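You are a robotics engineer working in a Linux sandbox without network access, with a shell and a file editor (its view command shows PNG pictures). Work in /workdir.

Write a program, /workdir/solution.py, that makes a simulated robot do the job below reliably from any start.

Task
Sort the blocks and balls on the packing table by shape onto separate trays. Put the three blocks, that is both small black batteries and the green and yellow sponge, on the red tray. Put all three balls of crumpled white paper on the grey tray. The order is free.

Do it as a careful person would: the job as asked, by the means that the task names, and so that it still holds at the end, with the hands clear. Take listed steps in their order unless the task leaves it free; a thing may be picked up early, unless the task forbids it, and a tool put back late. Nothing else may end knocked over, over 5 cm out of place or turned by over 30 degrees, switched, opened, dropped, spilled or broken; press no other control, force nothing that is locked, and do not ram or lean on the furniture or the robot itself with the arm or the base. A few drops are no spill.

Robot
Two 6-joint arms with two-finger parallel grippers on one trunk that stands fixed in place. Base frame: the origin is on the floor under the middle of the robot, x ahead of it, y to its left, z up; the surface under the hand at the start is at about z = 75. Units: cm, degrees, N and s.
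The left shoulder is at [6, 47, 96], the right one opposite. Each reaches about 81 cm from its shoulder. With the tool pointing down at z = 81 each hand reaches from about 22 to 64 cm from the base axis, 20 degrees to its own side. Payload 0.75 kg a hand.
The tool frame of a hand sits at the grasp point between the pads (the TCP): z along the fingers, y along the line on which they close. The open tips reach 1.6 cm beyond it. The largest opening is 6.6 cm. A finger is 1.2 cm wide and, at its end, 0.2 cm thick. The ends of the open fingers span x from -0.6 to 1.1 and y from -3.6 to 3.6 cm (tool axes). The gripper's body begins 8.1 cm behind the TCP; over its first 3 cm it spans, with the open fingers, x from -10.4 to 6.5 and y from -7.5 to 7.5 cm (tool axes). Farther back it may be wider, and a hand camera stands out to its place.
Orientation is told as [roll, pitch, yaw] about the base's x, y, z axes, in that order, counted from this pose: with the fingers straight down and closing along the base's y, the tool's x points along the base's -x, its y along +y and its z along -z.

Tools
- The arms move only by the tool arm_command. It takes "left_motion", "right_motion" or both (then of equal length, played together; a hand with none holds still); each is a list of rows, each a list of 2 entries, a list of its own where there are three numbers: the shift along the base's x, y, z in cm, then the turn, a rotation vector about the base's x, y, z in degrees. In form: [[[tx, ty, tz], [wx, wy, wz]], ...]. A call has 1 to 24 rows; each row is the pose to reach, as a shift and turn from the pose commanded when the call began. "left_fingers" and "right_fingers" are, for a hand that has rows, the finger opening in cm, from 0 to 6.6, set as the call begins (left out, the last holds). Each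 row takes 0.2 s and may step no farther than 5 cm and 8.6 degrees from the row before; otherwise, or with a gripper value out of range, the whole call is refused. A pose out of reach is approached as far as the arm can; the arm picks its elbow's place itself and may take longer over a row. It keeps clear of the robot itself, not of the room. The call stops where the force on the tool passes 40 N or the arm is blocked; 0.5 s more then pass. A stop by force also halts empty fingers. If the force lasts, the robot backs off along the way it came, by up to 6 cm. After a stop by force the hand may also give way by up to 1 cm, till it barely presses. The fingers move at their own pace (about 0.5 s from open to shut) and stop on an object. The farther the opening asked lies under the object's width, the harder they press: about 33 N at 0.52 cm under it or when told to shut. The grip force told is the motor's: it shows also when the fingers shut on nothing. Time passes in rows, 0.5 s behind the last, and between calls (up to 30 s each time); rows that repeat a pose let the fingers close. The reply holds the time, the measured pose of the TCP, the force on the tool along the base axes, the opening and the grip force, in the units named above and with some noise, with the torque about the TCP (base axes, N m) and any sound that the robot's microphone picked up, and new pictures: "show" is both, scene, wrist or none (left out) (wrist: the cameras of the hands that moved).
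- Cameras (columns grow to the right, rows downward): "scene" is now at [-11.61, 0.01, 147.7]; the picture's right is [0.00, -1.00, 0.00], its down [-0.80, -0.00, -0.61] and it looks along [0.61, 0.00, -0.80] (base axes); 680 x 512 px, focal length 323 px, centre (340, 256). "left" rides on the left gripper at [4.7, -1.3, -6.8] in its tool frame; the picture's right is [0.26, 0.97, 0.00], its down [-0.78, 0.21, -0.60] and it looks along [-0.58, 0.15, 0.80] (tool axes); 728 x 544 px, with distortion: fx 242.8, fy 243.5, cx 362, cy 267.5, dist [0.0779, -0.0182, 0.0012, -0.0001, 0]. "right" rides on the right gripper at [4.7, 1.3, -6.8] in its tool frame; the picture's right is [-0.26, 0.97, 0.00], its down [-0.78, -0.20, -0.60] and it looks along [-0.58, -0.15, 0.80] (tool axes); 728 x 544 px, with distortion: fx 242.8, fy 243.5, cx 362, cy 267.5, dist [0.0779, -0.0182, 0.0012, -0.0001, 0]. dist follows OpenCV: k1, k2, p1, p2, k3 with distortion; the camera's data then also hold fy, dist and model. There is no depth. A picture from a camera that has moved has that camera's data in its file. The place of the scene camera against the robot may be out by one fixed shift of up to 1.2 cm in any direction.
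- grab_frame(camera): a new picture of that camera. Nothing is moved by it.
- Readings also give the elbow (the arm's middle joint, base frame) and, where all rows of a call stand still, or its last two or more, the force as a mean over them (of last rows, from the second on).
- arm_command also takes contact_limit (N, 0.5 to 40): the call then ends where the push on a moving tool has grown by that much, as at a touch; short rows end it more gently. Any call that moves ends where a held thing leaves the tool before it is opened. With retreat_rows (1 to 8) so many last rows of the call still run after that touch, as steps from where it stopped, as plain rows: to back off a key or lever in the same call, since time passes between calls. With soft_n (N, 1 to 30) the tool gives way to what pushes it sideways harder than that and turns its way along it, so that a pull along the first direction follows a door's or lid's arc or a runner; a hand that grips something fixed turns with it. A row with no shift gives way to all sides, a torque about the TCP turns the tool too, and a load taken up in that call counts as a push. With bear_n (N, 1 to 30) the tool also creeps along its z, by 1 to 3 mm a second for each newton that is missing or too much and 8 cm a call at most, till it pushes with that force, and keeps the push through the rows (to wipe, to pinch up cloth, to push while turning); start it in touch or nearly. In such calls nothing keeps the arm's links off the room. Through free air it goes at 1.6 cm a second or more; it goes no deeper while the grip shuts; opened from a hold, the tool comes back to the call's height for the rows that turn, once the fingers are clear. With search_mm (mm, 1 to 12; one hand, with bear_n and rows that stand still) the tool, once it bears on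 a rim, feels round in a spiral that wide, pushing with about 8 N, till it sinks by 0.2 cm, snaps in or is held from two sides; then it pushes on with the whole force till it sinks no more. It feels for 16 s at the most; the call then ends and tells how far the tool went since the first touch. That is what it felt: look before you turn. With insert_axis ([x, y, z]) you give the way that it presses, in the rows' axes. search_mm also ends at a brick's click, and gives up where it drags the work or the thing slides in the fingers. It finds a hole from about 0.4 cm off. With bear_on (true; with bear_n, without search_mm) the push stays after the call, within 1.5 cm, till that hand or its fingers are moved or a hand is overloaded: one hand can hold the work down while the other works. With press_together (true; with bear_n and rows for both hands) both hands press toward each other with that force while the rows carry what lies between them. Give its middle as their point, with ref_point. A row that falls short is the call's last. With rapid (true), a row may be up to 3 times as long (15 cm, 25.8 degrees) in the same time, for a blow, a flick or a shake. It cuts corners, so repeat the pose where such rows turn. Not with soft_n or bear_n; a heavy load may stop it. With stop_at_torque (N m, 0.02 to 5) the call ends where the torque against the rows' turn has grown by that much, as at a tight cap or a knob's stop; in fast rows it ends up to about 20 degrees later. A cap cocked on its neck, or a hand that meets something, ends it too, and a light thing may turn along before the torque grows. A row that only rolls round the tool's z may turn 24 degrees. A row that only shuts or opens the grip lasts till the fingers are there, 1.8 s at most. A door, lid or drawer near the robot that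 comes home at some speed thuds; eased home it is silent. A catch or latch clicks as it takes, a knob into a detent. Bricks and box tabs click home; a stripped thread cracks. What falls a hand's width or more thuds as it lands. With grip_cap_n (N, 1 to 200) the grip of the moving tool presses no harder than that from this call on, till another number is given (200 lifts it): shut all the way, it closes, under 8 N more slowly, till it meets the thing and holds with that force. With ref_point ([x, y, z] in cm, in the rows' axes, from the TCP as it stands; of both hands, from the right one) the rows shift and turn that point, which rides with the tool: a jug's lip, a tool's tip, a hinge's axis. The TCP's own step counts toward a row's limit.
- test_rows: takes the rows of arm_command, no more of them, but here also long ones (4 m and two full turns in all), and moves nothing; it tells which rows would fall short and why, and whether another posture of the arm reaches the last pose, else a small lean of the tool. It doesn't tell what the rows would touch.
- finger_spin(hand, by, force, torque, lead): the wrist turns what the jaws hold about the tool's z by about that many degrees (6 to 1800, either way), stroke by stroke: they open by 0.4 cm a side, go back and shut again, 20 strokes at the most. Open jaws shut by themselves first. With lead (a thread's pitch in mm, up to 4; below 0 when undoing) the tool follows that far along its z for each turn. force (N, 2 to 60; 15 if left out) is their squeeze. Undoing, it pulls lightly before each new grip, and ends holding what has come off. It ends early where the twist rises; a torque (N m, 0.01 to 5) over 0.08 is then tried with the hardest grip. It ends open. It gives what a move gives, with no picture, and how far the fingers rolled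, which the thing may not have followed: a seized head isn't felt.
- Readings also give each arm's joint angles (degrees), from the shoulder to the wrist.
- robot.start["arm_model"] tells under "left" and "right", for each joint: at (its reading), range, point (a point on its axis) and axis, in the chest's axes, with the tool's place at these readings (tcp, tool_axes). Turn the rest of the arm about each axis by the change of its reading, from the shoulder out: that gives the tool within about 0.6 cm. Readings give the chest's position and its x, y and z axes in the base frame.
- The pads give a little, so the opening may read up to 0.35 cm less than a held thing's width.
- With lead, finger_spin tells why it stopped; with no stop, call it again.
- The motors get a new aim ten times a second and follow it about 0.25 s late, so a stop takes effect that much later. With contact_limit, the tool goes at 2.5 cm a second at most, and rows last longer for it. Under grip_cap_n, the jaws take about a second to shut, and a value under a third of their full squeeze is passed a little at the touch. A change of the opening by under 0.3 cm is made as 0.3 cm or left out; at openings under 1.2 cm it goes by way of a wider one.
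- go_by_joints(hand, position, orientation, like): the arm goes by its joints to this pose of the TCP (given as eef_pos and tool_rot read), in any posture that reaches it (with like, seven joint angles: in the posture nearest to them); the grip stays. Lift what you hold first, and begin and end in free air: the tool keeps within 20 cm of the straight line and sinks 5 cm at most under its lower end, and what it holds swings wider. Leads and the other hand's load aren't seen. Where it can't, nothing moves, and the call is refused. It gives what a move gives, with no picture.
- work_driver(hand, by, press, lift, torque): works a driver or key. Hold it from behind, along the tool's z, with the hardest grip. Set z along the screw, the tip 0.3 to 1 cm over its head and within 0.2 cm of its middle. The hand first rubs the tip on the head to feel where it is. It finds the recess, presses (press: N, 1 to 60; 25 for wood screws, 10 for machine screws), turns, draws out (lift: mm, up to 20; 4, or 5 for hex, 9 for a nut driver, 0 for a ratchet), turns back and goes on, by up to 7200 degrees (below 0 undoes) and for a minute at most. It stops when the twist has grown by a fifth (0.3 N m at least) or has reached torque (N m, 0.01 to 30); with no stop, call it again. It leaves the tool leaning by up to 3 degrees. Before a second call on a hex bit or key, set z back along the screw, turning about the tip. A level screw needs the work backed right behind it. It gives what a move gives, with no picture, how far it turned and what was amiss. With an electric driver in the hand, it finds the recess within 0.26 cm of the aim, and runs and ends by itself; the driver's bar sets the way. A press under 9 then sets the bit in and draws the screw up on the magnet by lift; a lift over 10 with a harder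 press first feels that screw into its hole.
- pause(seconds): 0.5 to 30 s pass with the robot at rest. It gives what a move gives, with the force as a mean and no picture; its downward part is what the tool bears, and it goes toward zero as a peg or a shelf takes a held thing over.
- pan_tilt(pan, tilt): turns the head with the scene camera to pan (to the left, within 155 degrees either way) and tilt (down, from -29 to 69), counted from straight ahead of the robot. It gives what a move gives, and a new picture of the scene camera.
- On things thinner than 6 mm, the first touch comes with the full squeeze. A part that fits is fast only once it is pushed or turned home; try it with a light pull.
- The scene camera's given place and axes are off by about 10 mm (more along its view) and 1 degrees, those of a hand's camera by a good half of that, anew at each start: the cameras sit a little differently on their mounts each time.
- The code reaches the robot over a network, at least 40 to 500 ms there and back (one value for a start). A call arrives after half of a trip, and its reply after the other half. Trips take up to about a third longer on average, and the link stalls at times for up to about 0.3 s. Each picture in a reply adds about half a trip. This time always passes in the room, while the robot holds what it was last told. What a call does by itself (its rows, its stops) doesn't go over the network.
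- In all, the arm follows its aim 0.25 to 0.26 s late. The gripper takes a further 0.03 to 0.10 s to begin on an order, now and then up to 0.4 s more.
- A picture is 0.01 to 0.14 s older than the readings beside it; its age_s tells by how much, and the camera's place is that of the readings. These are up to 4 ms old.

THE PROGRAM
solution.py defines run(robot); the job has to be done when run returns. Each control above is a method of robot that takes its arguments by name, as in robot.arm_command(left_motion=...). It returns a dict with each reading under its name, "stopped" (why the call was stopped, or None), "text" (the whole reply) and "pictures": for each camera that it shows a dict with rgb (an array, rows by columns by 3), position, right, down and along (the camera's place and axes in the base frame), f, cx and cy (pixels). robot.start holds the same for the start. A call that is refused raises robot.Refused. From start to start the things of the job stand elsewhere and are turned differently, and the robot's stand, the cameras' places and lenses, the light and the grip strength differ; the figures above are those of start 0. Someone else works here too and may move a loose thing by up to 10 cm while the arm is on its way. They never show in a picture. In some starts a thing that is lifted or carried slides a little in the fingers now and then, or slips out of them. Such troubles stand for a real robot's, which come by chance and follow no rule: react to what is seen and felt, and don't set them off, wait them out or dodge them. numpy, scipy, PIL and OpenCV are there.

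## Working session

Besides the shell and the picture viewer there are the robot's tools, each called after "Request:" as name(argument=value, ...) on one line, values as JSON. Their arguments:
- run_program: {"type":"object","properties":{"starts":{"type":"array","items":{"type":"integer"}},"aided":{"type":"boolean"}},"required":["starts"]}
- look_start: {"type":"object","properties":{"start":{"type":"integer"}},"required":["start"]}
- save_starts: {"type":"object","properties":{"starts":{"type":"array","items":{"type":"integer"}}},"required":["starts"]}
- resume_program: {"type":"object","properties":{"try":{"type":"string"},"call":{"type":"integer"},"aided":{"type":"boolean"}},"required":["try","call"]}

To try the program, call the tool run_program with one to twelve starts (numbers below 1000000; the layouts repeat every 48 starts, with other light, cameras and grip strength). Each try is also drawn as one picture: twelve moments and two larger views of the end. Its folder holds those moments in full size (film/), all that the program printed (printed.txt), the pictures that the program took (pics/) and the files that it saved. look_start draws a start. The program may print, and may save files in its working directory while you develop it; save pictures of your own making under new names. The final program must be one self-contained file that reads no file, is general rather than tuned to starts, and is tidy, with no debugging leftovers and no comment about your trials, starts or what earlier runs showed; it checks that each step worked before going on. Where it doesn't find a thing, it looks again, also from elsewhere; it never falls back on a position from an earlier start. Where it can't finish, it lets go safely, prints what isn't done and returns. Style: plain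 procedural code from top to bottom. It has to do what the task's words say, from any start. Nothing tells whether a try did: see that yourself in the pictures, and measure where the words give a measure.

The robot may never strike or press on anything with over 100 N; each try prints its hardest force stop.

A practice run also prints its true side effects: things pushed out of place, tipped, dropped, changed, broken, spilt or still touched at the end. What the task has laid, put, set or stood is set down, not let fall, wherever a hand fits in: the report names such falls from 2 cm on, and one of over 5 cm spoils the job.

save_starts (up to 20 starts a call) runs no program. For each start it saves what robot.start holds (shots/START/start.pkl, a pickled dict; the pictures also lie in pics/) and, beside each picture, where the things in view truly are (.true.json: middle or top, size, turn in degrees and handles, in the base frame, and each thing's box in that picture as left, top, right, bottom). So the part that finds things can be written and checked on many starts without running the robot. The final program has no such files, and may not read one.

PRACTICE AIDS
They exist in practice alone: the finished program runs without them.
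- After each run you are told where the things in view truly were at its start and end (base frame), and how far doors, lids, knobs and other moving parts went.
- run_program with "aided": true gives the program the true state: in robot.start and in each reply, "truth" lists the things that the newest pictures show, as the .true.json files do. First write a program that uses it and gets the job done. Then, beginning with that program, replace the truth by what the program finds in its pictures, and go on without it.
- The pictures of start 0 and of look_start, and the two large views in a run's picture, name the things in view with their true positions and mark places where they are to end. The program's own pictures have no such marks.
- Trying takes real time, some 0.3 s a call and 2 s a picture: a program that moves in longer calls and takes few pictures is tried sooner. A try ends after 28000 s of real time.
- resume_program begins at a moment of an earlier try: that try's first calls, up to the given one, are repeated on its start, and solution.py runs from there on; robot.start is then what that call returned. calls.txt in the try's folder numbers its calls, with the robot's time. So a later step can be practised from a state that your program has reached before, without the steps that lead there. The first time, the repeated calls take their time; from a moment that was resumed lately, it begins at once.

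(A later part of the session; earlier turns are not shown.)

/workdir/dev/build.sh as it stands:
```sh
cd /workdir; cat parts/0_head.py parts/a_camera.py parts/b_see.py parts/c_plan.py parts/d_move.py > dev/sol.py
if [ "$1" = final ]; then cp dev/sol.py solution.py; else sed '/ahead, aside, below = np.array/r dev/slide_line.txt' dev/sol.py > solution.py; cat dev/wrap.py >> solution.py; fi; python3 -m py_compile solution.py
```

```bash
cd /workdir && cat parts/d_move.py; cat dev/wrap.py; cat dev/ev.py dev/sl.py
```

```text
# ---------------------------------------------------------------- moving
# "job" holds the robot, its last readings and what has been learnt about the cameras and things.

def pose_of(reply, hand):
    """A hand's place and its axes."""
    rotation = Rotation.from_euler("xyz", reply[hand + "_tool_rot"], degrees=True).as_matrix()
    return np.array(reply[hand + "_eef_pos"], float), rotation @ DOWN


def position(job, hand):
    return pose_of(job["reply"], hand)[0]


def turn_of(job, hand):
    _, across, fingers = pose_of(job["reply"], hand)[1].T
    yaw = np.degrees(np.arctan2(-across[0], across[1]))
    return make_turn(yaw, *np.degrees(np.arcsin([fingers[:2] @ heading(yaw)[0], across[2]])))


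def holds(job, hand):
    return job["grips"][hand] and job["reply"][hand + "_width"] > 1.0


def command(job, hand, rows, fingers=None, **options):
    """Plays rows and returns why they were stopped, if they were."""
    if fingers is not None:
        options[hand + "_fingers"] = float(fingers)
        job["grips"][hand] = fingers == 0
    job["reply"] = job["robot"].arm_command(**{hand + "_motion": rows}, **options)
    return job["reply"]["stopped"]


def move(job, hand, goal, turn, step=4.0, **options):
    """Goes straight to a pose, turning the way round that the wrist allows. The rows count from
    the commanded pose, so a move by the measured error also takes up the joints' lag."""
    start, ends = position(job, hand), np.array([turn_of(job, hand), turn])
    bearings = bearing(hand, [start, goal])
    ends[:, 0] = bearings + wrap(ends[:, 0] - bearings)
    distance, angle = np.linalg.norm(goal - start), np.linalg.norm(ends[1] - ends[0])
    count = int(np.ceil(max(distance / step, angle / min(7.0, 5 * step), 1)))
    places = np.linspace(start, goal, count + 1)
    turns = Rotation.from_matrix(tool_axes(np.linspace(*ends, count + 1)))
    for first in range(0, count, 24):
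        rows = [[(places[i] - places[first]).tolist(), (turns[i] * turns[first].inv()).as_rotvec(degrees=True).tolist()]
                for i in range(first + 1, min(first + 24, count) + 1)]
        stopped = command(job, hand, rows, **options)
        if stopped:
            return stopped
    return None


def settle(job, hand, goal, turn, across, tries):
    """Nudges the hand until it reads close to the pose, above all across the fingers.
    Friction swallows small nudges, so each aims a little beyond."""
    left = at_height(heading(turn[0])[1], 0.0)
    for _ in range(tries):
        error = goal - position(job, hand)
        if abs(error @ left) < across and np.linalg.norm(error) < 0.5:
            break
        stopped = move(job, hand, goal + 0.1 * np.sign(error @ left) * left, turn, 1.0)
        if stopped:
            return stopped
    return None


def sink(job, hand, goal, turn, way=UP):
    """Lowers the hand along a way to the goal, a centimetre at a time, unless something bears it.
    Friction hides a touch in the force alone, so a hand that stalls tells it. Returns the height left."""
    moving, stalls, held = False, 0, holds(job, hand)
    for _ in range(18):
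        left = position(job, hand)[2] - goal[2]
        if left < 0.3 or holds(job, hand) != held:
            break
        asked = min(left, 1.0)
        stopped = move(job, hand, goal + (left - asked) * way / way[2], turn, 0.5)
        stalled = left - (position(job, hand)[2] - goal[2]) < 0.45 * asked
        stalls = stalls + 1 if stalled else 0
        borne = job["reply"][hand + "_wrist_force"][2] > (11 if stalled and moving else 20)
        if stopped or borne or stalls > (0 if moving and left < 1.0 else 3):
            break
        moving = moving or not stalled
    return position(job, hand)[2] - goal[2]


def set_fingers(job, hand, opening, rows=3, **options):
    command(job, hand, [[[0, 0, 0], [0, 0, 0]]] * rows, opening, **options)


def open_wide(job, hand):
    """Fingers that open on the move or against a thing may stop short; a stroke at rest takes them all the way."""
    for opening in (OPEN - 0.8, OPEN):
        set_fingers(job, hand, opening)


def rise(job, hand, height, step=2.0):
    """Goes straight up to a height, if below it. The first centimetres of a command only undo the friction."""
    held = holds(job, hand)
    for _ in range(3):
        climb = height - position(job, hand)[2]
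        count = int(np.ceil(climb / step))
        if climb < 1 or holds(job, hand) != held:
            break
        command(job, hand, [[[0, 0, climb * (i + 1) / count], [0, 0, 0]] for i in range(count)])


def park(job, hand):
    """Takes an empty hand up and aside, out of the scene camera's view of the work. A wrist that has
    flipped over on the way is turned back."""
    goal = np.array([33.0, 52.0 * HANDS[hand], 103.0])
    for _ in range(3):
        if np.linalg.norm(goal - position(job, hand)) < 5:
            break
        rise(job, hand, CARRY_HEIGHT + 2)
        here = position(job, hand)
        if here[0] > 42:
            move(job, hand, np.array([38.0, here[1] + 8 * HANDS[hand], 95.0]), make_turn(bearing(hand, here), 5.0))
        move(job, hand, goal, make_turn(0.0, 0.0), fingers=OPEN)
    if abs(job["reply"][hand + "_joint angles"][4]) > 90:
        with contextlib.suppress(job["robot"].Refused):
            job["reply"] = job["robot"].go_by_joints(hand=hand, position=goal.tolist(), orientation=[0, 0, 0],
                                                     like=job["robot"].start[hand + "_joint angles"])


# ---------------------------------------------------------------- looking

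def scene_view(job):
    cam = camera_of(job["robot"].grab_frame(camera="scene")["pictures"]["scene"])
    cam["at"][:2] += job["scene_shift"]
    return add_colours(cam, 0.7)


def hand_view(job, hand):
    """A picture by the camera of an empty hand, with the fingers masked. The first few tell how
    the camera sits. The hand creeps after a move, so its place is read anew from the camera's."""
    frames, opening = job["frames"][hand], job["reply"][hand + "_width"]
    tcp, axes = pose_of(job["robot"].start, hand)
    picture = job["robot"].grab_frame(camera=hand)["pictures"][hand]
    if len(frames) < 5 and opening > OPEN - 0.03:
        frames.append(picture)
        job["mount"][hand] = fit_mount(frames, tcp, axes)
    then, now = (camera_of(shot, job["mount"][hand]) for shot in (frames[0], picture))
    job["reply"] = {**job["reply"], hand + "_eef_pos": now["at"] + then["axes"] @ (tcp - then["at"]) @ now["axes"]}
    return add_colours(now, 1.5, ~finger_mask(then, tcp, axes, opening))


def look_at(job, hand, xy, height):
    """Brings a hand as near over a place as it reaches with ease, and takes a picture."""
    yaw = bearing(hand, xy)
    poses = [(at_height(xy - short * heading(yaw)[0], height), make_turn(yaw, lean))
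             for short in range(0, 50, 2) for lean in (0.0, 5.0, 10.0)]
    move(job, hand, *min(poses, key=lambda pose: max(strain(hand, *pose), 0.5)))
    return hand_view(job, hand)


def near_corner(tray, side):
    return tray["at"] + np.multiply(tray["size"], [-0.5, side / 2]) @ np.array(heading(tray["yaw"]))


def align_scene(job, tray):
    """The scene camera is centimetres off. Each hand looks at its near corner of the red tray from
    close by, which tells the shift between what that camera shows and where the hands go."""
    shifts = []
    for hand, side in HANDS.items():
        look_at(job, hand, near_corner(tray, side), 99.0)
        cam, seen = look_at(job, hand, near_corner(tray, side), 91.0), tray
        for _ in range(2):
            seen = fit_tray(cam, seen, near_corner(seen, side), 10.0)
        shift = near_corner(seen, side) - near_corner(tray, side)
        if seen["covered"] > max(40, 4 * seen["clash"]) and np.linalg.norm(shift) < 7:
            shifts.append(shift)
        park(job, hand)
    if not shifts or np.linalg.norm(shifts[0] - shifts[-1]) > 3:
        return False
    job["scene_shift"] = np.mean(shifts, 0)
    job["known"] = [{**thing, "at": thing["at"] + job["scene_shift"]} for thing in job["known"]]
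    return True


def sort_out(job, trays, fixed, things):
    """Tells the things that are still to do from those that are done, and passes on what is known
    of them. A thing that was set down in its tray counts even while it can't be made out there."""
    for thing in things:
        old = same_place(thing, job["known"]) or {**thing, "tried": [], "relayed": 0, "placed": False}
        thing.update({key: old[key] for key in ("tried", "relayed", "placed")}, edge=job["edge"],
                     sure=max(thing["sure"], old["sure"] * (old["kind"] == thing["kind"])))
    for name in trays:
        unseen = [old for old in job["known"] if old["placed"] and old["tray"] == name and not same_place(old, things)]
        things = things + unseen[:max(PER_TRAY - sum(thing["tray"] == name for thing in things), 0)]
    job["known"] = things
    view = {"trays": trays, "fixed": list(fixed), "todo": [], "done": []}
    for thing in things:
        done = tray_under(thing["at"], trays) == thing["tray"]
        view["done" if done else "todo" if len(thing["tried"]) < TRIES else "fixed"].append(thing)
    return view


def survey(job):
    """What the scene camera shows of the trays and things, or None if it finds no trays however it is turned."""
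    for pan, tilt in ((None, None), (0, 46), (18, 50), (-18, 50), (0, 60)):
        if pan is not None:
            job["reply"] = job["robot"].pan_tilt(pan=pan, tilt=tilt)
        cam = scene_view(job)
        trays = find_trays(cam)
        if trays:
            job["edge"] = table_front(cam)
            fixed = fixed_boxes(trays) + find_overhangs(cam, trays["red"]) + job["blocked"]
            return sort_out(job, trays, fixed, find_things(cam, grid(12, 90, -66, 66, 0.25), trays, job["known"]))
    return None


def search(job, view):
    """Looks over the table and the trays with the hands' cameras for things that the survey missed."""
    things = list(job["known"])
    for hand, side in HANDS.items():
        places = [np.array([x, side * y]) for x, y in ((42, 42), (27, 36), (26, 18), (26, 0), (38, 0), (40, 20))]
        for xy in places + [tray["at"] - [6, 0] for tray in view["trays"].values()]:
            cam = look_at(job, hand, xy, 97.0)
            x, y, _ = position(job, hand)
            for thing in find_things(cam, grid(x - 20, x + 25, y - 24, y + 24, 0.15), view["trays"], things):
                count = sum(other["tray"] == thing["tray"] and len(other.get("tried", [])) < TRIES for other in things)
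                if count < PER_TRAY and thing["shown"] > 0.8 and not same_place(thing, things, 5.5):
                    things.append(thing)
        park(job, hand)
    return sort_out(job, view["trays"], view["fixed"], things)


def sight(job, hand, thing, trays, within):
    """The thing as the hand's camera shows it now, or None if there is none at its place."""
    cam, (x, y) = hand_view(job, hand), thing["at"]
    known = [thing] + [old for old in job["known"] if not same_place(old, [thing])]
    seen = find_things(cam, grid(x - 18, x + 18, y - 18, y + 18, 0.1), trays, known)
    seen = same_place(thing, [other for other in seen if other["shown"] > 0.5], within)
    if thing["kind"] == "sponge":
        guesses = [thing] + ([{**thing, **seen}] if seen and seen["kind"] == "sponge" else [])
        fits = [fit_sponge(cam, guess, guess["at"]) for guess in guesses]
        sponge = min(fits, key=lambda fit: fit["clash"] - fit["covered"])
        if sponge["covered"] > max(20, 4 * sponge["clash"]):
            return sponge
    return seen and {**thing, **seen}


# ---------------------------------------------------------------- handling

def home_in(job, view, way):
    """Brings the open fingers right over the thing by the hand's camera, first from afar, then from close by.
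    Returns the thing as seen and the turn to grip it with, or None if it is not as planned."""
    hand, offset, thing, turn = way["hand"], way["offset"], way["thing"], way["grip"]
    kind, seen, afar, opening = thing["kind"], thing, None, OPEN
    move(job, hand, backed_off(grip_point(thing["at"], turn, offset), turn, LOOK_BACK) + 3 * UP, turn, fingers=OPEN)
    for _ in range(6):
        tcp = grip_point(seen["at"], turn, offset)
        lowest = placed(finger_points(opening), tcp, turn)[:, 2].min()
        back = LOOK_BACK if afar is None else (thing["top"] + 1.3 - lowest) / -tool_axes(turn)[2, 2]
        goal = backed_off(tcp, turn, back)
        if move(job, hand, goal, turn, 1.5, fingers=opening) or settle(job, hand, goal, turn, 0.4, 2):
            return None
        before, seen = seen, sight(job, hand, seen, view["trays"], 5.0 + len(thing["tried"]))
        if seen is None or seen["kind"] != kind:
            thing.update(seen or {})
            return None
        twist = 0.0 if kind == "ball" else wrap(seen["yaw"] - turn[0], 180)
        jump = np.linalg.norm(seen["at"] - before["at"])
        if afar is not None and jump < 1.8 and abs(twist) < 12:
            # The hand's true tilt differs from its reading, so the place drifts as the hand comes nearer.
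            across = heading(turn[0])[1]
            drift = np.clip((seen["at"] - afar) @ across, -0.6, 0.6) * 2.5 / (LOOK_BACK - back)
            return {**seen, "at": seen["at"] + drift * across}, turn + [twist, 0, 0]
        shift = seen["at"] - thing["at"]
        boxes = obstacles(view, thing, shift if np.linalg.norm(shift) < 2 else 0.0)
        costs, turns = grip_options(hand, offset, {**seen, "tried": thing["tried"] + [(hand, turn, -1.0)]}, boxes)
        (cost,), (best,) = match_leans(kind, costs, way["put"][1][1:2])
        if cost > TOO_COSTLY:
            return None
        if np.abs(wrap(turns[best] - turn)).max() > 20 or (afar is not None and jump > 3):
            afar = None
            rise(job, hand, CARRY_HEIGHT)
        elif afar is None:
            afar = seen["at"]
        turn = turns[best]
        room = clearance(placed(finger_points(OPEN), grip_point(seen["at"], turn, offset), turn), boxes)
        opening = OPEN if room > 1.3 else narrow_opening(kind)
    return None


def come_down(job, hand, thing, turn):
    """Lowers the open fingers round a thing. Returns the thing if they got down."""
    tcp, slant = grip_point(thing["at"], turn, 0), -tool_axes(turn)[:, 2]
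    settle(job, hand, tcp + slant * (position(job, hand)[2] - 0.3 - tcp[2]) / slant[2], turn, 0.25, 4)
    return thing if sink(job, hand, tcp, turn, slant) < 0.9 else None


def slide_in(job, hand, sponge, turn, offset):
    """The sponge barely fits between the fingers and flips if one comes down on its edge, so their tips go down at
    its end and slide along its upper edges, a step for each picture. If they push it along, they back off and aim
    farther to the side that caught. Once astride, they sink. Returns the sponge as last seen if they got round it."""
    def grip_place(offset, lift=SKIM):
        misfit = np.clip(sponge["top"] - KINDS["sponge"]["top"], -1.2, 1.2)
        return grip_point(sponge["at"], turn, offset) + (lift + misfit) * UP

    way = np.sign(offset)
    entry = at_height(grip_place(way * RUN_UP)[:2], position(job, hand)[2] + 2.5)
    open_wide(job, hand)
    if move(job, hand, entry, turn, 1.5) or sink(job, hand, grip_place(way * RUN_UP), turn) > 0.9:
        return None
    first, pushes, caught, astride, sides = sponge, 0, False, False, []
    aim = HANDS[hand] * (0.1 if way > 0 else -0.15)  # The camera looks from one side.
    for _ in range(50):
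        before, sponge = sponge, fit_sponge(hand_view(job, hand), sponge, position(job, hand)[:2])
        turned = wrap(sponge["yaw"] - before["yaw"], 180)
        turn = turn + [wrap(sponge["yaw"] - turn[0], 180), 0, 0]
        inward, left = (way * at_height(axis, 0.0) for axis in heading(turn[0]))
        ahead, aside, below = np.array([inward, left, -UP]) @ (grip_place(0, 0.3) + aim * left - position(job, hand))
        pushed = not caught and ahead < 5.8 and (sponge["at"] - before["at"]) @ inward[:2] > 0.32
        pushes = pushes + 1 if pushed else 0
        if sponge["clash"] > 0.3 * sponge["covered"] or abs(turned) > 20:
            break
        if astride and ahead < SHALLOW_GRIP and below < 0.35:
            return sponge
        if np.linalg.norm(sponge["at"] - first["at"]) > SHOVE:
            break
        caught = pushes > (2 if ahead < SHALLOW_GRIP + 0.6 else 0)
        astride = not caught and ahead < SHALLOW_GRIP + (0.3 if pushed or astride else -0.2)
        if pushed:
            sides.append(np.sign(4 * aside - turned))
            stride = 0.14 if caught and -sides[-1] not in sides else 0.07
            aim = np.clip(aim + sides[-1] * stride, -0.35, 0.35)
        next_ahead = RUN_UP - 0.8 if caught else max(ahead - 0.65, min(ahead, abs(offset)))
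        goal = grip_place(way * next_ahead, 0.3 if astride else SKIM) + aim * left
        if move(job, hand, goal, turn, 0.6) or settle(job, hand, goal, turn, 0.4 if caught else 0.1, 8):
            break
    move(job, hand, position(job, hand) - 3 * inward, turn_of(job, hand), 0.6)
    return None


def take(job, view, way):
    """Gets the fingers round the thing, grips and lifts it. Returns the pose it was gripped in, or None."""
    hand, found = way["hand"], home_in(job, view, way)
    if not found:
        return None
    way["grip"] = found[1]
    seen = slide_in(job, hand, *found, way["offset"]) if way["offset"] else come_down(job, hand, *found)
    if not seen:
        return None
    set_fingers(job, hand, 0.0, 6, grip_cap_n=seen["force"])
    gripped = position(job, hand), turn_of(job, hand)
    if way["offset"]:
        way["offset"] = (seen["at"] - gripped[0][:2]) @ heading(gripped[1][0])[0]
    if holds(job, hand):
        rise(job, hand, CARRY_HEIGHT, 1.5)
    return gripped if holds(job, hand) else None


def carry(job, hand, xy, turn, via_x):
    """Carries the held thing over a place, by way of the free table. Returns whether it got there."""
    stage = np.array([min(via_x, xy[0]), xy[1], CARRY_HEIGHT])
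    for goal, step in ((stage, 3.0), (at_height(xy, CARRY_HEIGHT - 0.7), 2.0)):
        if holds(job, hand):
            move(job, hand, goal, turn, step)
    for _ in range(3):
        if not holds(job, hand) or np.linalg.norm(position(job, hand)[:2] - xy) < 1.0:
            break
        move(job, hand, goal, turn, 1.0)
    return holds(job, hand) and np.linalg.norm(position(job, hand)[:2] - xy) < 1.5


def let_go(job, hand, opening=OPEN):
    set_fingers(job, hand, min(OPEN, max(opening, job["reply"][hand + "_width"] + 1.2)))
    rise(job, hand, CARRY_HEIGHT, 1.0)


def leave_sponge(job, hand):
    """The open fingers are hardly wider than the sponge, so it would jam between them as they rise. They open
    a centimetre up, which lets it slide down to their tips, and once more a little higher in case it clings."""
    def creep_up(height):
        for _ in range(10):
            climb = height - position(job, hand)[2]
            if climb < 0.2:
                break
            command(job, hand, [[[0, 0, min(climb, 0.8)], [0, 0, 0]]])

    rest = position(job, hand)[2]
    creep_up(rest + 1.15)
    set_fingers(job, hand, OPEN)
    creep_up(rest + 2.6)
    open_wide(job, hand)


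def set_down(job, view, way, gripped):
    """Sets the held thing down at its place. If something is in the way there, the thing goes back
    to where it was taken. Returns whether it got to its place."""
    hand, thing, (xy, turn) = way["hand"], way["thing"], way["put"]
    xy, (was_at, was_turn) = short_of(xy, turn[0], way["offset"]), gripped
    rest = max(was_at[2] - TRAY_FLOOR * bool(tray_under(was_at[:2], view["trays"])), GRIP_HEIGHT) + way["floor"] + 0.1
    front = min(tray["at"][0] - tray["size"][0] / 2 for tray in view["trays"].values()) - 4
    there = (carry(job, hand, xy, turn, front if way["floor"] else np.inf)
             and sink(job, hand, at_height(xy, rest), turn) < 1.8 and holds(job, hand))
    if holds(job, hand) and not there:
        job["blocked"].append(make_box(xy, 0.0, (0.5, 0.5), TABLE + 1))
        rise(job, hand, CARRY_HEIGHT, 1.5)
        carry(job, hand, was_at[:2], was_turn, np.inf)
        if holds(job, hand):
            sink(job, hand, was_at, was_turn)
    if thing["kind"] == "sponge" and holds(job, hand):
        leave_sponge(job, hand)
    let_go(job, hand, narrow_opening(thing["kind"]))
    return there


def transfer(job, view, way):
    """Takes one thing to its place, and notes how that went."""
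    hand, thing = way["hand"], way["thing"]
    gripped = take(job, view, way)
    if gripped and set_down(job, view, way, gripped):
        thing.update(at=way["put"][0], yaw=way["put"][1][0], tried=[], sure=4.0,
                     placed=not way["via"] and thing["kind"] != "sponge", relayed=thing["relayed"] + bool(way["via"]))
    else:
        thing["tried"] = thing["tried"] + [(hand, way["grip"], 3.0)]
        if job["grips"][hand]:
            let_go(job, hand, narrow_opening(thing["kind"]))
    park(job, hand)


def lacking(view):
    """Words for what each tray still lacks."""
    counts = {name: PER_TRAY - sum(thing["tray"] == name for thing in view["done"]) for name in TRAYS}
    return [f"the {name} tray lacks {count} of its {PER_TRAY} things" for name, count in counts.items() if count > 0]


def sort_things(job):
    """Does the job. Returns words for what is left undone."""
    for hand in HANDS:
        park(job, hand)
    job["reply"] = job["robot"].pan_tilt(pan=0, tilt=54)
    for _ in range(3):
        view = survey(job)
        if view is None or align_scene(job, view["trays"]["red"]):
            break
    for rounds_left in range(ROUNDS, -1, -1):
        view = survey(job)
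        if view is None:
            return ["the trays were not found"]
        if lacking(view) and not view["todo"]:
            view = search(job, view)
        way = rounds_left and view["todo"] and plan(view)
        if not way:
            return lacking(view)
        transfer(job, view, way)


def run(robot):
    job = {"robot": robot, "reply": robot.start, "grips": dict.fromkeys(HANDS, False),
           "scene_shift": np.zeros(2), "mount": dict.fromkeys(HANDS, np.zeros(6)), "known": [], "blocked": [],
           "frames": {hand: [robot.start["pictures"][hand]] for hand in HANDS}}
    try:
        undone = sort_things(job)
    except robot.Refused as refusal:
        undone = [f"the robot refused a move ({refusal})"]
        for hand in HANDS:
            if holds(job, hand):
                sink(job, hand, at_height(position(job, hand)[:2], GRIP_HEIGHT), turn_of(job, hand))
                let_go(job, hand)
            park(job, hand)
    if undone:
        print("Not done: " + "; ".join(undone))
    else:
        print("Done: the blocks are on the red tray, the balls on the grey tray.")


# ---- development logging
import pickle as _pickle, traceback as _tb
_run=run; _LOG=[]; _TXT=[]
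def _say(*a): _TXT.append(' '.join(str(x) for x in a))
def _r(v,n=1): return np.round(np.array(v,float),n).tolist()
class _Robot:
    def __init__(s,r): s._r=r; s.start=r.start; s.Refused=r.Refused; s.n=0; s.last=r.start; s._keep('start',{},r.start)
    def _keep(s,name,k,rep):
        d={a:b for a,b in rep.items() if a not in('pictures',)}
        d['pictures']={c:{**{a:b for a,b in p.items() if a!='rgb'},'png':cv2.imencode('.png',p['rgb'])[1]} for c,p in rep.get('pictures',{}).items()}
        _LOG.append((name,k,d))
    def __getattr__(s,name):
        def f(**k):
            rep=getattr(s._r,name)(**k); s.n+=1; s._keep(name,k,rep)
            if name=='arm_command':
                h='left' if 'left_motion' in k else 'right'; m=k[h+'_motion']
                _say(f'  #{len(_LOG)-1}',h[0],len(m),_r(m[-1][0]),{a:b for a,b in k.items() if 'motion' not in a} or '','->',_r(rep[h+'_eef_pos'],2),_r(turn_of({'reply':rep},h),0),'F',_r(rep[h+'_wrist_force'],0),'w',rep[h+'_width'],rep[h+'_grasp_force'],rep['stopped'] or '',[l for l in rep['text'].split('\n') if 'sound' in l.lower() or 'heard' in l.lower()] or '')
            else: _say(f'  #{len(_LOG)-1}',name,k)
            return rep
        return f
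def _th(t): return t and f"{t['kind']}{_r(t['at'],2)}y{wrap(t['yaw'],180):.0f} s{t['sure']:.1f} v{t['shown']:.2f} c{t['covered']:.0f}/{t['clash']:.0f}"
def _hook(name,fmt):
    g=globals()[name]
    def f(*a,**k):
        o=g(*a,**k); _say(name.upper(),fmt(o,a)); return o
    globals()[name]=f
_hook('plan',lambda w,a:w and f"{_th(w['thing'])} {w['hand']} via={w['via']} o{w['offset']} cost {w['cost']:.1f} grip {_r(w['grip'],0)} put {_r(w['put'][0])} {_r(w['put'][1],0)}")
_hook('sight',lambda t,a:_th(t))
_sv=lambda o,a:o and ({n:_r([*t['at'],t['yaw']]) for n,t in o['trays'].items()},len(o['fixed']),'todo',[_th(t) for t in o['todo']],'done',[_th(t) for t in o['done']])
_hook('survey',_sv); _hook('search',_sv)
_hook('fit_mount',lambda o,a:_r(o,2))
_hook('align_scene',lambda o,a:(o,_r(a[0]['scene_shift'],2)))
_hook('home_in',lambda o,a:o and (_r(o[0]['at'],2),_r(o[1],0)))
def _true(job,hand):
    t=[t for t in _LOG[-1][2].get('truth',[]) if t['name']=='sponge']
    return t and (t[0]['centre'],round(measure(np.array(t[0]['corners'])[:,:2])[1]),t[0]['top_z'])
_hook('sink',lambda o,a:round(o,2)); _hook('carry',lambda o,a:o)
_hook('take',lambda o,a:o and (_r(o[0],2),_r(o[1],0))); _hook('set_down',lambda o,a:o)
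def run(robot):
    try: _run(_Robot(robot))
    except Exception: _say(_tb.format_exc()); print(_tb.format_exc()[-600:])
    _pickle.dump(_LOG,open('log.pkl','wb')); open('trace.txt','w').write('\n'.join(_TXT)+'\n')
"""per-transfer summary: plan, what moved"""
exec(open('/workdir/dev/lib.py').read())
import re
def state(r,i):
    S={}
    for t in log(r)[i][2].get('truth',[]):
        if t['name'] in KN: S.setdefault(t['name'],[]).append(np.array(t['centre']))
        elif t['name'] in('red tray','grey tray') and 'top' in t: S[t['name']]=[np.array(t['top'])]
    return S
for r in sys.argv[1:]:
    L=open(f'runs/{r}/trace.txt').read().split('\n'); print('==',r); prev=None; o=[]; fz=0
    for j,l in enumerate(L):
        w=l.split(' ')[0]
        if w=='PLAN': o.append(re.sub(r' s[\d.]+ v\S+ c\S+|\.0\b|via=None |cost ','',l[5:]).replace(', ',','))
        elif w in('SINK',): o.append('s'+l.split()[1])
        elif w in('HOME_IN','TAKE','SET_DOWN','CARRY','SIGHT') and l.split()[1] in('None','False'): o.append(w+'!')
        elif w=='SEARCH': o.append('SEARCH')
        elif l.startswith('  #') and re.search(r' w [\d.]+ [-\d.]+ +\S',l): o.append('STOP'+l.split()[0]+re.split(r' w [\d.]+ [-\d.]+ +',l)[1][:60])
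        if l.startswith('  #') and 'grip_cap' in l: o.append('w'+l.split(' w ')[1].split()[0]+'>'+L[j+1].split(' w ')[-1].split()[0])
        if w=='SURVEY':
            i=int(L[j-1].split()[0][1:]); S=state(r,i)
            if prev:
                for n,ps in S.items():
                    for p in ps:
                        if n in prev and min(np.linalg.norm(p-q) for q in prev[n])>0.35: o.append(f"{n.split()[-1 if 'tray' not in n else 0]}>{','.join(f'{v:.1f}' for v in p)}")
            if o: print(i,*o)
            o=[]; prev=S
"""slide sequences: ahead values, * where the sponge moved, < where the hand backed off"""
import sys,re,ast
for r in sys.argv[1:]:
    print('==',r); o=[]; last=None
    for l in open(f'/workdir/runs/{r}/trace.txt'):
        w=l.split(' ')[0]
        if w=='PLAN': o=[l[l.find('grip'):].split(' put')[0].replace('.0','').replace(' ','')[4:]]; last=None
        if w=='SLIDE':
            v=ast.literal_eval(l[l.index('['):l.index(']')+1])
            if last and v[0]>last[0]+0.9: o.append(f'<{v[3]:+.2f}')
            if v[0]<5.6: o.append(f"{v[0]:.1f}"+(f"*({v[1]:+.1f},{v[2]:+.0f})" if v[5]>0.32 else ''))
            last=v
        if w=='TAKE' and last: print(*o,'OK' if 'None' not in l else 'FAIL')
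```

```bash
cd /workdir && sh dev/build.sh && awk 'length>120' parts/*.py; ls runs | tail -5; python3 dev/sl.py 043_start265 043_start15
```

```text
042_start276
043_start15
043_start223
043_start242
043_start265
== 043_start265
[124,24,0] 5.2 4.6 3.9 3.4 3.0 2.6 OK
[91,28,0] 5.3 4.6 4.0 3.4 3.0*(+0.2,+1) 2.5 OK
[-55,-4,0] 5.5 5.0 4.4 4.2*(-0.2,+2) 2.7 FAIL
[90,24,0] 5.1 4.5 3.9 3.6 3.2 2.7 2.5 OK
[-45,4,0] 5.1 4.3 3.9 3.9*(-0.0,-5) <+0.04 5.0 4.2 3.8 3.3 2.9 3.2*(+0.4,+5) OK
== 043_start15
[108,18,0] 5.6 5.0 4.3 3.9 3.7*(+0.1,+2) 3.3*(-0.1,-1) 2.7 OK
[124,24,0] 5.0 4.6 4.2 3.6 3.5*(-0.0,-2) 3.0 OK
[181,4,0] 5.5 4.7 4.2 3.8 3.1 2.5 2.3 OK
[-75,2,0] 5.3 4.7 4.4*(-0.1,+2) <+0.01 5.3 4.9*(+0.1,-4) <+0.08 5.3*(-0.1,+1) <+0.01 5.3 5.1*(+0.2,-3) <+0.08 5.3 4.7 4.3 3.8 3.3 2.9 2.4 2.4 OK
[-41,2,0] 4.9 4.2 3.5 3.0 2.9*(-0.0,+1) OK
[120,0,0] 5.4 4.8 4.5*(+0.1,-1) <+0.29 5.4 4.6 4.4*(+0.2,+1) <+0.22 5.2*(+0.1,+0) <+0.29 5.6 4.9 4.6*(+0.3,-1) <+0.35 5.4 5.2*(-0.0,+2) <+0.28 5.5 5.2 5.0*(-0.1,+3) <+0.21 5.3 4.8 4.0 3.9*(+0.0,+3) FAIL
[-59,0,0] 5.2 4.7 4.3*(+0.0,-0) <+0.29 5.1 4.7*(-0.0,+1) <+0.22 5.4 5.0 4.5 4.2*(-0.1,+5) <+0.15 5.2 4.8 4.6*(+0.0,+3) 5.2 FAIL
[-35,6,0] 5.5 4.9 4.2 3.8 3.3 2.8 2.5 OK
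```

Request:
run_program(starts=[265,242,301,310,318,327,333,344], aided=true)

```text
start 265: the program ran to its end; ended at 383 s after 272 calls; force stops 0; side effects: sponge was let fall 2 cm into its place; picture: runs/044_start265/film.png
truly, at the start (base frame, cm): printer battery middle [29.8, -3.8, 76.5], turned -94.0 degrees; red tray top [65.0, 0.0, 75.3], turned -90.0 degrees; printer battery middle [30.4, 16.0, 76.5], turned -158.0 degrees; sponge middle [29.2, -21.7, 76.6]; crumpled wrapper middle [45.4, 36.0, 77.0], turned 87.0 degrees; grey tray top [63.0, 21.5, 75.4], turned -90.0 degrees; paper ball middle [33.1, 4.0, 77.2], turned 73.0 degrees; paper ball middle [36.3, 40.9, 77.2], turned -128.0 degrees; green pass sticker middle [55.0, 35.1, 75.1], turned -90.0 degrees; parcel scale tare button middle [53.7, 49.1, 76.9], slid to -0.0 (shut 0.0, open 0.2); green pass sticker middle [60.0, 35.5, 75.1], turned -80.0 degrees; sticker sheet middle [60.0, 35.5, 75.0], turned -86.0 degrees; green pass sticker middle [65.0, 35.8, 75.1], turned -70.0 degrees; grey tray middle [63.0, 21.5, 76.5], turned -90.0 degrees; parcel scale middle [64.5, 56.5, 75.9], turned -90.0 degrees; marker pen middle [76.0, 37.0, 75.9], turned -70.0 degrees
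truly, at the end (base frame, cm): printer battery middle [54.2, -4.7, 76.9], turned -86.0 degrees; red tray top [65.0, 0.0, 75.3], turned -90.0 degrees; printer battery middle [53.7, 4.0, 76.9], turned -96.0 degrees; sponge middle [63.1, -1.2, 77.0]; crumpled wrapper middle [57.3, 17.4, 77.4], turned 158.0 degrees; grey tray top [62.9, 21.5, 75.4], turned -90.0 degrees; paper ball middle [56.4, 24.9, 77.7], turned 51.0 degrees; paper ball middle [65.0, 24.7, 77.7], turned -155.0 degrees; green pass sticker middle [55.0, 35.1, 75.1], turned -90.0 degrees; mailer box right flap middle [66.7, -42.4, 82.6], turned to 152.0 degrees (shut 0.0, open 180.0); parcel scale middle [64.5, 56.5, 75.9], turned -90.0 degrees; green pass sticker middle [60.0, 35.5, 75.1], turned -80.0 degrees; sticker sheet middle [60.0, 35.5, 75.0], turned -86.0 degrees
truly, parts that move: parcel scale tare button slides from 0 (shut) to 2 (open) mm: -0 at the start, -0 to -0 on the way, -0 at the end; mailer box right flap turns from 0 (shut) to 180 (open) degrees: 152 at the start, 152 to 152 on the way, 152 at the end; mailer box left flap turns from 0 (shut) to 180 (open) degrees: 180.1 at the start, 180.1 to 180.1 on the way, 180.1 at the end; mailer box lid turns from 0 (shut) to 180 (open) degrees: 180.4 at the start, 180.4 to 180.4 on the way, 180.4 at the end
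Done: the blocks are on the red tray, the balls on the grey tray.

start 242: the program ran to its end; ended at 364 s after 240 calls; force stops 0; side effects: none; picture: runs/044_start242/film.png
truly, at the start (base frame, cm): printer battery middle [25.5, -15.3, 76.5], turned -175.0 degrees; red tray top [60.0, -5.0, 75.3], turned -90.0 degrees; printer battery middle [32.6, 9.0, 76.5], turned -63.0 degrees; sponge middle [26.5, -31.1, 76.6]; crumpled wrapper middle [30.5, 19.3, 77.0], turned -99.0 degrees; grey tray top [58.0, 16.5, 75.4], turned -90.0 degrees; paper ball middle [25.2, -2.9, 77.2], turned -121.0 degrees; paper ball middle [37.0, 29.1, 77.2], turned -17.0 degrees; green pass sticker middle [50.0, 30.1, 75.1], turned -90.0 degrees; mailer box left flap middle [60.7, -20.4, 80.8], turned to 180.1 degrees (shut 0.0, open 180.0); grey tray middle [58.0, 16.5, 76.5], turned -90.0 degrees; green pass sticker middle [55.0, 30.5, 75.1], turned -80.0 degrees; sticker sheet middle [55.0, 30.5, 75.0], turned -86.0 degrees; red tray middle [60.0, -5.0, 77.5], turned -90.0 degrees; long wrapped lamp middle [60.6, -27.3, 77.4], turned -89.0 degrees; green pass sticker middle [60.0, 30.8, 75.1], turned -70.0 degrees
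truly, at the end (base frame, cm): printer battery middle [47.8, -9.4, 76.9], turned -177.0 degrees; red tray top [59.8, -5.1, 75.3], turned -90.0 degrees; printer battery middle [51.1, -0.2, 76.9], turned -56.0 degrees; sponge middle [56.8, -7.3, 77.0]; crumpled wrapper middle [54.0, 13.3, 77.4], turned -1.0 degrees; grey tray top [58.0, 16.5, 75.4], turned -90.0 degrees; paper ball middle [53.2, 20.5, 77.7], turned -128.0 degrees; paper ball middle [61.3, 20.1, 77.7], turned -42.0 degrees; mailer box right flap middle [61.7, -47.4, 82.6], turned to 152.0 degrees (shut 0.0, open 180.0); parcel scale middle [59.5, 51.5, 75.9], turned -90.0 degrees; green pass sticker middle [50.0, 30.1, 75.1], turned -90.0 degrees; long wrapped lamp middle [61.8, -41.1, 77.4], turned -88.0 degrees; green pass sticker middle [55.0, 30.5, 75.1], turned -80.0 degrees; sticker sheet middle [55.0, 30.5, 75.0], turned -86.0 degrees; long wrapped lamp middle [61.1, -36.5, 77.4], turned -88.0 degrees; short wrapped lamp middle [59.3, -32.3, 77.4], turned -88.0 degrees
truly, parts that move: mailer box left flap turns from 0 (shut) to 180 (open) degrees: 180.1 at the start, 180.1 to 180.1 on the way, 180.1 at the end; mailer box right flap turns from 0 (shut) to 180 (open) degrees: 152 at the start, 152 to 152 on the way, 152 at the end; parcel scale tare button slides from 0 (shut) to 2 (open) mm: -0 at the start, -0 to -0 on the way, -0 at the end
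Done: the blocks are on the red tray, the balls on the grey tray.

start 301: the program ran to its end; ended at 459 s after 354 calls; force stops 0; side effects: none; picture: runs/044_start301/film.png
truly, at the start (base frame, cm): printer battery middle [27.4, -12.1, 76.5], turned -89.0 degrees; red tray top [60.0, -5.0, 75.3], turned -90.0 degrees; printer battery middle [40.2, 11.4, 76.5], turned 128.0 degrees; sponge middle [40.6, -30.1, 76.6]; crumpled wrapper middle [34.5, 22.0, 77.0], turned 62.0 degrees; grey tray top [58.0, 16.5, 75.4], turned -90.0 degrees; paper ball middle [33.8, 2.8, 77.2], turned -31.0 degrees; paper ball middle [38.1, 35.5, 77.2], turned 151.0 degrees; mailer box left flap middle [60.7, -20.4, 80.8], turned to 180.1 degrees (shut 0.0, open 180.0); green pass sticker middle [50.0, 30.1, 75.1], turned -90.0 degrees; red tray middle [60.0, -5.0, 77.5], turned -90.0 degrees; green pass sticker middle [55.0, 30.5, 75.1], turned -80.0 degrees; sticker sheet middle [55.0, 30.5, 75.0], turned -86.0 degrees; parcel scale tare button middle [48.8, 44.0, 76.9], slid to -0.0 (shut 0.0, open 0.2); long wrapped lamp middle [60.6, -27.3, 77.4], turned -89.0 degrees; grey tray middle [58.0, 16.5, 76.5], turned -90.0 degrees
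truly, at the end (base frame, cm): printer battery middle [49.8, -10.0, 76.9], turned -93.0 degrees; red tray top [60.0, -5.0, 75.3], turned -90.0 degrees; printer battery middle [50.1, -1.8, 76.9], turned 14.0 degrees; sponge middle [59.6, -6.8, 77.0]; crumpled wrapper middle [52.7, 12.8, 77.4], turned 176.0 degrees; grey tray top [58.0, 16.5, 75.4], turned -90.0 degrees; paper ball middle [51.5, 20.4, 77.7], turned -46.0 degrees; paper ball middle [59.5, 19.3, 77.7], turned 112.0 degrees; parcel scale tare button middle [48.8, 44.0, 76.9], slid to -0.0 (shut 0.0, open 0.2); mailer box right flap middle [61.7, -47.4, 82.6], turned to 152.0 degrees (shut 0.0, open 180.0); parcel scale middle [59.5, 51.5, 75.9], turned -90.0 degrees; green pass sticker middle [50.0, 30.1, 75.1], turned -90.0 degrees; long wrapped lamp middle [61.8, -41.2, 77.4], turned -88.0 degrees; long wrapped lamp middle [61.1, -36.5, 77.4], turned -88.0 degrees; green pass sticker middle [55.0, 30.5, 75.1], turned -80.0 degrees; sticker sheet middle [55.0, 30.5, 75.0], turned -86.0 degrees
truly, parts that move: mailer box left flap turns from 0 (shut) to 180 (open) degrees: 180.1 at the start, 180.1 to 180.1 on the way, 180.1 at the end; parcel scale tare button slides from 0 (shut) to 2 (open) mm: -0 at the start, -0 to -0 on the way, -0 at the end; mailer box right flap turns from 0 (shut) to 180 (open) degrees: 152 at the start, 152 to 152 on the way, 152 at the end
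Done: the blocks are on the red tray, the balls on the grey tray.

start 310: the program ran to its end; ended at 436 s after 268 calls; force stops 0; side effects: none; picture: runs/044_start310/film.png
truly, at the start (base frame, cm): printer battery middle [29.8, -12.1, 76.5], turned -177.0 degrees; red tray top [60.0, -10.0, 75.3], turned -90.0 degrees; printer battery middle [38.0, 14.7, 76.5], turned 139.0 degrees; sponge middle [38.4, -37.2, 76.6]; crumpled wrapper middle [29.8, 14.2, 77.0], turned 81.0 degrees; grey tray top [58.0, 11.5, 75.4], turned -90.0 degrees; paper ball middle [26.1, 0.3, 77.2], turned -132.0 degrees; paper ball middle [37.8, 40.0, 77.2], turned 56.0 degrees; green pass sticker middle [50.0, 25.1, 75.1], turned -90.0 degrees; green pass sticker middle [55.0, 25.5, 75.1], turned -80.0 degrees; grey tray middle [58.0, 11.5, 76.5], turned -90.0 degrees; sticker sheet middle [55.0, 25.5, 75.0], turned -86.0 degrees; green pass sticker middle [60.0, 25.8, 75.1], turned -70.0 degrees; parcel scale tare button middle [48.8, 39.0, 76.9], slid to -0.0 (shut 0.0, open 0.2); mailer box left flap middle [60.7, -25.4, 80.8], turned to 180.1 degrees (shut 0.0, open 180.0); red tray middle [60.0, -10.0, 77.5], turned -90.0 degrees
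truly, at the end (base frame, cm): printer battery middle [48.9, -13.6, 76.9], turned 179.0 degrees; red tray top [60.0, -10.0, 75.3], turned -90.0 degrees; printer battery middle [50.2, -4.4, 76.9], turned 105.0 degrees; sponge middle [58.6, -11.8, 77.0]; crumpled wrapper middle [52.9, 16.9, 77.4], turned -5.0 degrees; grey tray top [58.0, 11.5, 75.4], turned -90.0 degrees; paper ball middle [52.4, 7.7, 77.7], turned -155.0 degrees; paper ball middle [63.1, 14.3, 77.3], turned 32.0 degrees; mailer box right flap middle [61.7, -52.4, 82.6], turned to 152.0 degrees (shut 0.0, open 180.0); long wrapped lamp middle [61.8, -46.2, 77.4], turned -88.0 degrees; parcel scale middle [59.5, 46.5, 75.9], turned -90.0 degrees; long wrapped lamp middle [61.1, -41.5, 77.4], turned -88.0 degrees; short wrapped lamp middle [59.3, -37.3, 77.4], turned -88.0 degrees; mailer box middle [60.9, -39.2, 78.0], turned -88.0 degrees; long wrapped lamp middle [60.6, -32.3, 77.4], turned -89.0 degrees; green pass sticker middle [50.0, 25.1, 75.1], turned -90.0 degrees
truly, parts that move: parcel scale tare button slides from 0 (shut) to 2 (open) mm: -0 at the start, -0 to -0 on the way, -0 at the end; mailer box left flap turns from 0 (shut) to 180 (open) degrees: 180.1 at the start, 180.1 to 180.1 on the way, 180.1 at the end; mailer box right flap turns from 0 (shut) to 180 (open) degrees: 152 at the start, 152 to 152 on the way, 152 at the end; mailer box lid turns from 0 (shut) to 180 (open) degrees: 180.4 at the start, 180.4 to 180.4 on the way, 180.4 at the end
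Done: the blocks are on the red tray, the balls on the grey tray.

start 318: the program ran to its end; ended at 408 s after 297 calls; force stops 0; side effects: none; picture: runs/044_start318/film.png
truly, at the start (base frame, cm): printer battery middle [32.4, -3.5, 76.5], turned -136.0 degrees; red tray top [65.0, 0.0, 75.3], turned -90.0 degrees; printer battery middle [45.4, 18.5, 76.5], turned 44.0 degrees; sponge middle [44.1, -28.3, 76.6]; crumpled wrapper middle [28.8, 27.7, 77.0], turned -176.0 degrees; grey tray top [63.0, 21.5, 75.4], turned -90.0 degrees; paper ball middle [32.1, 15.4, 77.2], turned 41.0 degrees; paper ball middle [29.5, 37.2, 77.2], turned 15.0 degrees; green pass sticker middle [55.0, 35.1, 75.1], turned -90.0 degrees; parcel scale tare button middle [53.8, 49.0, 76.9], slid to -0.0 (shut 0.0, open 0.2); green pass sticker middle [60.0, 35.5, 75.1], turned -80.0 degrees; sticker sheet middle [60.0, 35.5, 75.0], turned -86.0 degrees; green pass sticker middle [65.0, 35.8, 75.1], turned -70.0 degrees; grey tray middle [63.0, 21.5, 76.5], turned -90.0 degrees; mailer box left flap middle [65.7, -15.4, 80.8], turned to 180.1 degrees (shut 0.0, open 180.0); red tray middle [65.0, 0.0, 77.5], turned -90.0 degrees
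truly, at the end (base frame, cm): printer battery middle [54.5, -4.6, 76.9], turned 87.0 degrees; red tray top [65.0, 0.0, 75.3], turned -90.0 degrees; printer battery middle [53.9, 4.7, 76.9], turned 2.0 degrees; sponge middle [62.6, 1.9, 77.0]; crumpled wrapper middle [58.5, 19.0, 77.4], turned 176.0 degrees; grey tray top [63.0, 21.5, 75.4], turned -90.0 degrees; paper ball middle [67.1, 25.4, 77.7], turned 26.0 degrees; paper ball middle [57.4, 26.3, 77.7], turned -28.0 degrees; green pass sticker middle [55.0, 35.1, 75.1], turned -90.0 degrees; mailer box right flap middle [66.7, -42.4, 82.6], turned to 152.0 degrees (shut 0.0, open 180.0); parcel scale middle [64.5, 56.5, 75.9], turned -90.0 degrees; green pass sticker middle [60.0, 35.5, 75.1], turned -80.0 degrees; sticker sheet middle [60.0, 35.5, 75.0], turned -86.0 degrees
truly, parts that move: parcel scale tare button slides from 0 (shut) to 2 (open) mm: -0 at the start, -0 to -0 on the way, -0 at the end; mailer box left flap turns from 0 (shut) to 180 (open) degrees: 180.1 at the start, 180.1 to 180.1 on the way, 180.1 at the end; mailer box right flap turns from 0 (shut) to 180 (open) degrees: 152 at the start, 152 to 152 on the way, 152 at the end
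Done: the blocks are on the red tray, the balls on the grey tray.

start 327: the program ran to its end; ended at 449 s after 337 calls; force stops 0; side effects: none; picture: runs/044_start327/film.png
truly, at the start (base frame, cm): printer battery middle [42.7, -16.2, 76.5], turned -54.0 degrees; red tray top [65.0, -10.0, 75.3], turned -90.0 degrees; printer battery middle [32.3, 10.6, 76.5], turned -57.0 degrees; sponge middle [28.1, -27.0, 76.6]; crumpled wrapper middle [40.3, 20.2, 77.0], turned 164.0 degrees; grey tray top [63.0, 11.5, 75.4], turned -90.0 degrees; paper ball middle [38.3, -5.3, 77.2], turned 140.0 degrees; paper ball middle [42.6, 31.9, 77.2], turned -16.0 degrees; green pass sticker middle [55.0, 25.1, 75.1], turned -90.0 degrees; green pass sticker middle [60.0, 25.5, 75.1], turned -80.0 degrees; sticker sheet middle [60.0, 25.5, 75.0], turned -86.0 degrees; parcel scale tare button middle [53.8, 39.0, 76.9], slid to -0.0 (shut 0.0, open 0.2); grey tray middle [63.0, 11.5, 76.5], turned -90.0 degrees; green pass sticker middle [65.0, 25.8, 75.1], turned -70.0 degrees
truly, at the end (base frame, cm): printer battery middle [55.3, -16.0, 76.9], turned -89.0 degrees; red tray top [64.9, -10.2, 75.3], turned -90.0 degrees; printer battery middle [56.5, -9.5, 76.9], turned -54.0 degrees; sponge middle [67.0, -12.5, 77.0]; crumpled wrapper middle [58.0, 8.2, 77.4], turned 147.0 degrees; grey tray top [62.5, 11.7, 75.4], turned -89.0 degrees; paper ball middle [68.7, 15.6, 77.7], turned -172.0 degrees; paper ball middle [58.1, 15.5, 77.7], turned -62.0 degrees; mailer box right flap middle [66.7, -52.4, 82.6], turned to 152.0 degrees (shut 0.0, open 180.0); parcel scale middle [64.5, 46.5, 75.9], turned -90.0 degrees; long wrapped lamp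 middle [66.8, -46.2, 77.4], turned -88.0 degrees; short wrapped lamp middle [64.3, -37.3, 77.4], turned -88.0 degrees; long wrapped lamp middle [66.1, -41.5, 77.4], turned -88.0 degrees; mailer box middle [65.9, -39.2, 78.0], turned -88.0 degrees
truly, parts that move: parcel scale tare button slides from 0 (shut) to 2 (open) mm: -0 at the start, -0 to -0 on the way, -0 at the end; mailer box right flap turns from 0 (shut) to 180 (open) degrees: 152 at the start, 152 to 152 on the way, 152 at the end; mailer box left flap turns from 0 (shut) to 180 (open) degrees: 180.1 at the start, 180.1 to 180.1 on the way, 180.1 at the end; mailer box lid turns from 0 (shut) to 180 (open) degrees: 180.4 at the start, 180.4 to 180.4 on the way, 180.4 at the end
Done: the blocks are on the red tray, the balls on the grey tray.

start 333: the program ran to its end; ended at 433 s after 307 calls; force stops 0; side effects: none; picture: runs/044_start333/film.png
truly, at the start (base frame, cm): printer battery middle [37.2, 2.6, 76.5], turned 90.0 degrees; red tray top [62.0, -9.5, 75.3], turned -86.0 degrees; printer battery middle [37.5, 14.6, 76.5], turned 47.0 degrees; sponge middle [36.7, -34.9, 76.6]; crumpled wrapper middle [23.6, 18.6, 77.0], turned 142.0 degrees; grey tray top [58.0, 16.5, 75.4], turned -90.0 degrees; paper ball middle [29.2, 2.4, 77.2], turned 171.0 degrees; paper ball middle [38.0, 28.0, 77.2], turned -30.0 degrees; green pass sticker middle [50.0, 30.1, 75.1], turned -90.0 degrees; mailer box left flap middle [60.7, -20.4, 80.8], turned to 180.1 degrees (shut 0.0, open 180.0); grey tray middle [58.0, 16.5, 76.5], turned -90.0 degrees; green pass sticker middle [55.0, 30.5, 75.1], turned -80.0 degrees; sticker sheet middle [55.0, 30.5, 75.0], turned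 -86.0 degrees; red tray middle [62.0, -9.5, 77.5], turned -86.0 degrees; long wrapped lamp middle [60.6, -27.3, 77.4], turned -89.0 degrees; short wrapped lamp middle [59.3, -32.3, 77.4], turned -88.0 degrees
truly, at the end (base frame, cm): printer battery middle [51.4, -4.8, 76.9], turned 109.0 degrees; red tray top [62.0, -9.5, 75.3], turned -86.0 degrees; printer battery middle [50.6, -12.2, 76.9], turned 3.0 degrees; sponge middle [60.3, -9.7, 77.0]; crumpled wrapper middle [55.0, 21.2, 77.4], turned 175.0 degrees; grey tray top [58.0, 16.5, 75.4], turned -90.0 degrees; paper ball middle [53.2, 12.2, 77.7], turned -169.0 degrees; paper ball middle [61.2, 11.3, 77.7], turned -43.0 degrees; mailer box right flap middle [61.7, -47.4, 82.6], turned to 152.0 degrees (shut 0.0, open 180.0); parcel scale middle [59.5, 51.5, 75.9], turned -90.0 degrees; long wrapped lamp middle [61.8, -41.2, 77.4], turned -88.0 degrees; green pass sticker middle [50.0, 30.1, 75.1], turned -90.0 degrees; long wrapped lamp middle [61.1, -36.5, 77.4], turned -88.0 degrees; short wrapped lamp middle [59.3, -32.3, 77.4], turned -88.0 degrees; blue bin middle [64.9, -68.2, 81.5], turned -96.0 degrees; mailer box middle [60.9, -34.2, 78.0], turned -88.0 degrees
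truly, parts that move: mailer box left flap turns from 0 (shut) to 180 (open) degrees: 180.1 at the start, 180.1 to 180.1 on the way, 180.1 at the end; mailer box right flap turns from 0 (shut) to 180 (open) degrees: 152 at the start, 152 to 152 on the way, 152 at the end; mailer box lid turns from 0 (shut) to 180 (open) degrees: 180.4 at the start, 180.4 to 180.4 on the way, 180.4 at the end; parcel scale tare button slides from 0 (shut) to 2 (open) mm: -0 at the start, -0 to -0 on the way, -0 at the end
Done: the blocks are on the red tray, the balls on the grey tray.

start 344: the program ran to its end; ended at 338 s after 238 calls; force stops 0; side effects: none; picture: runs/044_start344/film.png
truly, at the start (base frame, cm): printer battery middle [29.9, -23.6, 76.5], turned 137.0 degrees; red tray top [55.0, -5.0, 75.3], turned -90.0 degrees; printer battery middle [26.1, 17.6, 76.5], turned -107.0 degrees; sponge middle [34.4, -35.5, 76.6]; crumpled wrapper middle [34.4, 29.1, 77.0], turned -127.0 degrees; grey tray top [53.0, 16.5, 75.4], turned -90.0 degrees; paper ball middle [25.8, 5.9, 77.2], turned 52.0 degrees; paper ball middle [28.7, 41.9, 77.2], turned -146.0 degrees; green pass sticker middle [45.0, 30.1, 75.1], turned -90.0 degrees; grey tray middle [53.0, 16.5, 76.5], turned -90.0 degrees; green pass sticker middle [50.0, 30.5, 75.1], turned -80.0 degrees; sticker sheet middle [50.0, 30.5, 75.0], turned -86.0 degrees; green pass sticker middle [55.0, 30.8, 75.1], turned -70.0 degrees; parcel scale tare button middle [43.7, 44.1, 76.9], slid to -0.0 (shut 0.0, open 0.2); red tray middle [55.0, -5.0, 77.5], turned -90.0 degrees; mailer box left flap middle [55.7, -20.4, 80.8], turned to 180.1 degrees (shut 0.0, open 180.0)
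truly, at the end (base frame, cm): printer battery middle [44.4, -9.1, 76.9], turned 105.0 degrees; red tray top [55.0, -5.0, 75.3], turned -90.0 degrees; printer battery middle [44.5, 0.0, 76.9], turned 13.0 degrees; sponge middle [54.7, -7.5, 77.0]; crumpled wrapper middle [58.5, 20.5, 77.4], turned 143.0 degrees; grey tray top [53.0, 16.5, 75.4], turned -90.0 degrees; paper ball middle [52.7, 13.0, 77.7], turned 31.0 degrees; paper ball middle [47.6, 19.7, 77.7], turned 176.0 degrees; parcel scale tare button middle [43.7, 44.1, 76.9], slid to -0.0 (shut 0.0, open 0.2); mailer box right flap middle [56.7, -47.4, 82.6], turned to 152.0 degrees (shut 0.0, open 180.0); parcel scale middle [54.5, 51.5, 75.9], turned -90.0 degrees; long wrapped lamp middle [56.8, -41.1, 77.4], turned -88.0 degrees; long wrapped lamp middle [56.1, -36.5, 77.4], turned -88.0 degrees; green pass sticker middle [45.0, 30.1, 75.1], turned -90.0 degrees; blue bin middle [60.0, -68.2, 81.5], turned -96.0 degrees; short wrapped lamp middle [54.3, -32.3, 77.4], turned -88.0 degrees
truly, parts that move: parcel scale tare button slides from 0 (shut) to 2 (open) mm: -0 at the start, -0 to -0 on the way, -0 at the end; mailer box left flap turns from 0 (shut) to 180 (open) degrees: 180.1 at the start, 180.1 to 180.1 on the way, 180.1 at the end; mailer box right flap turns from 0 (shut) to 180 (open) degrees: 152 at the start, 152 to 152 on the way, 152 at the end
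Done: the blocks are on the red tray, the balls on the grey tray.
```

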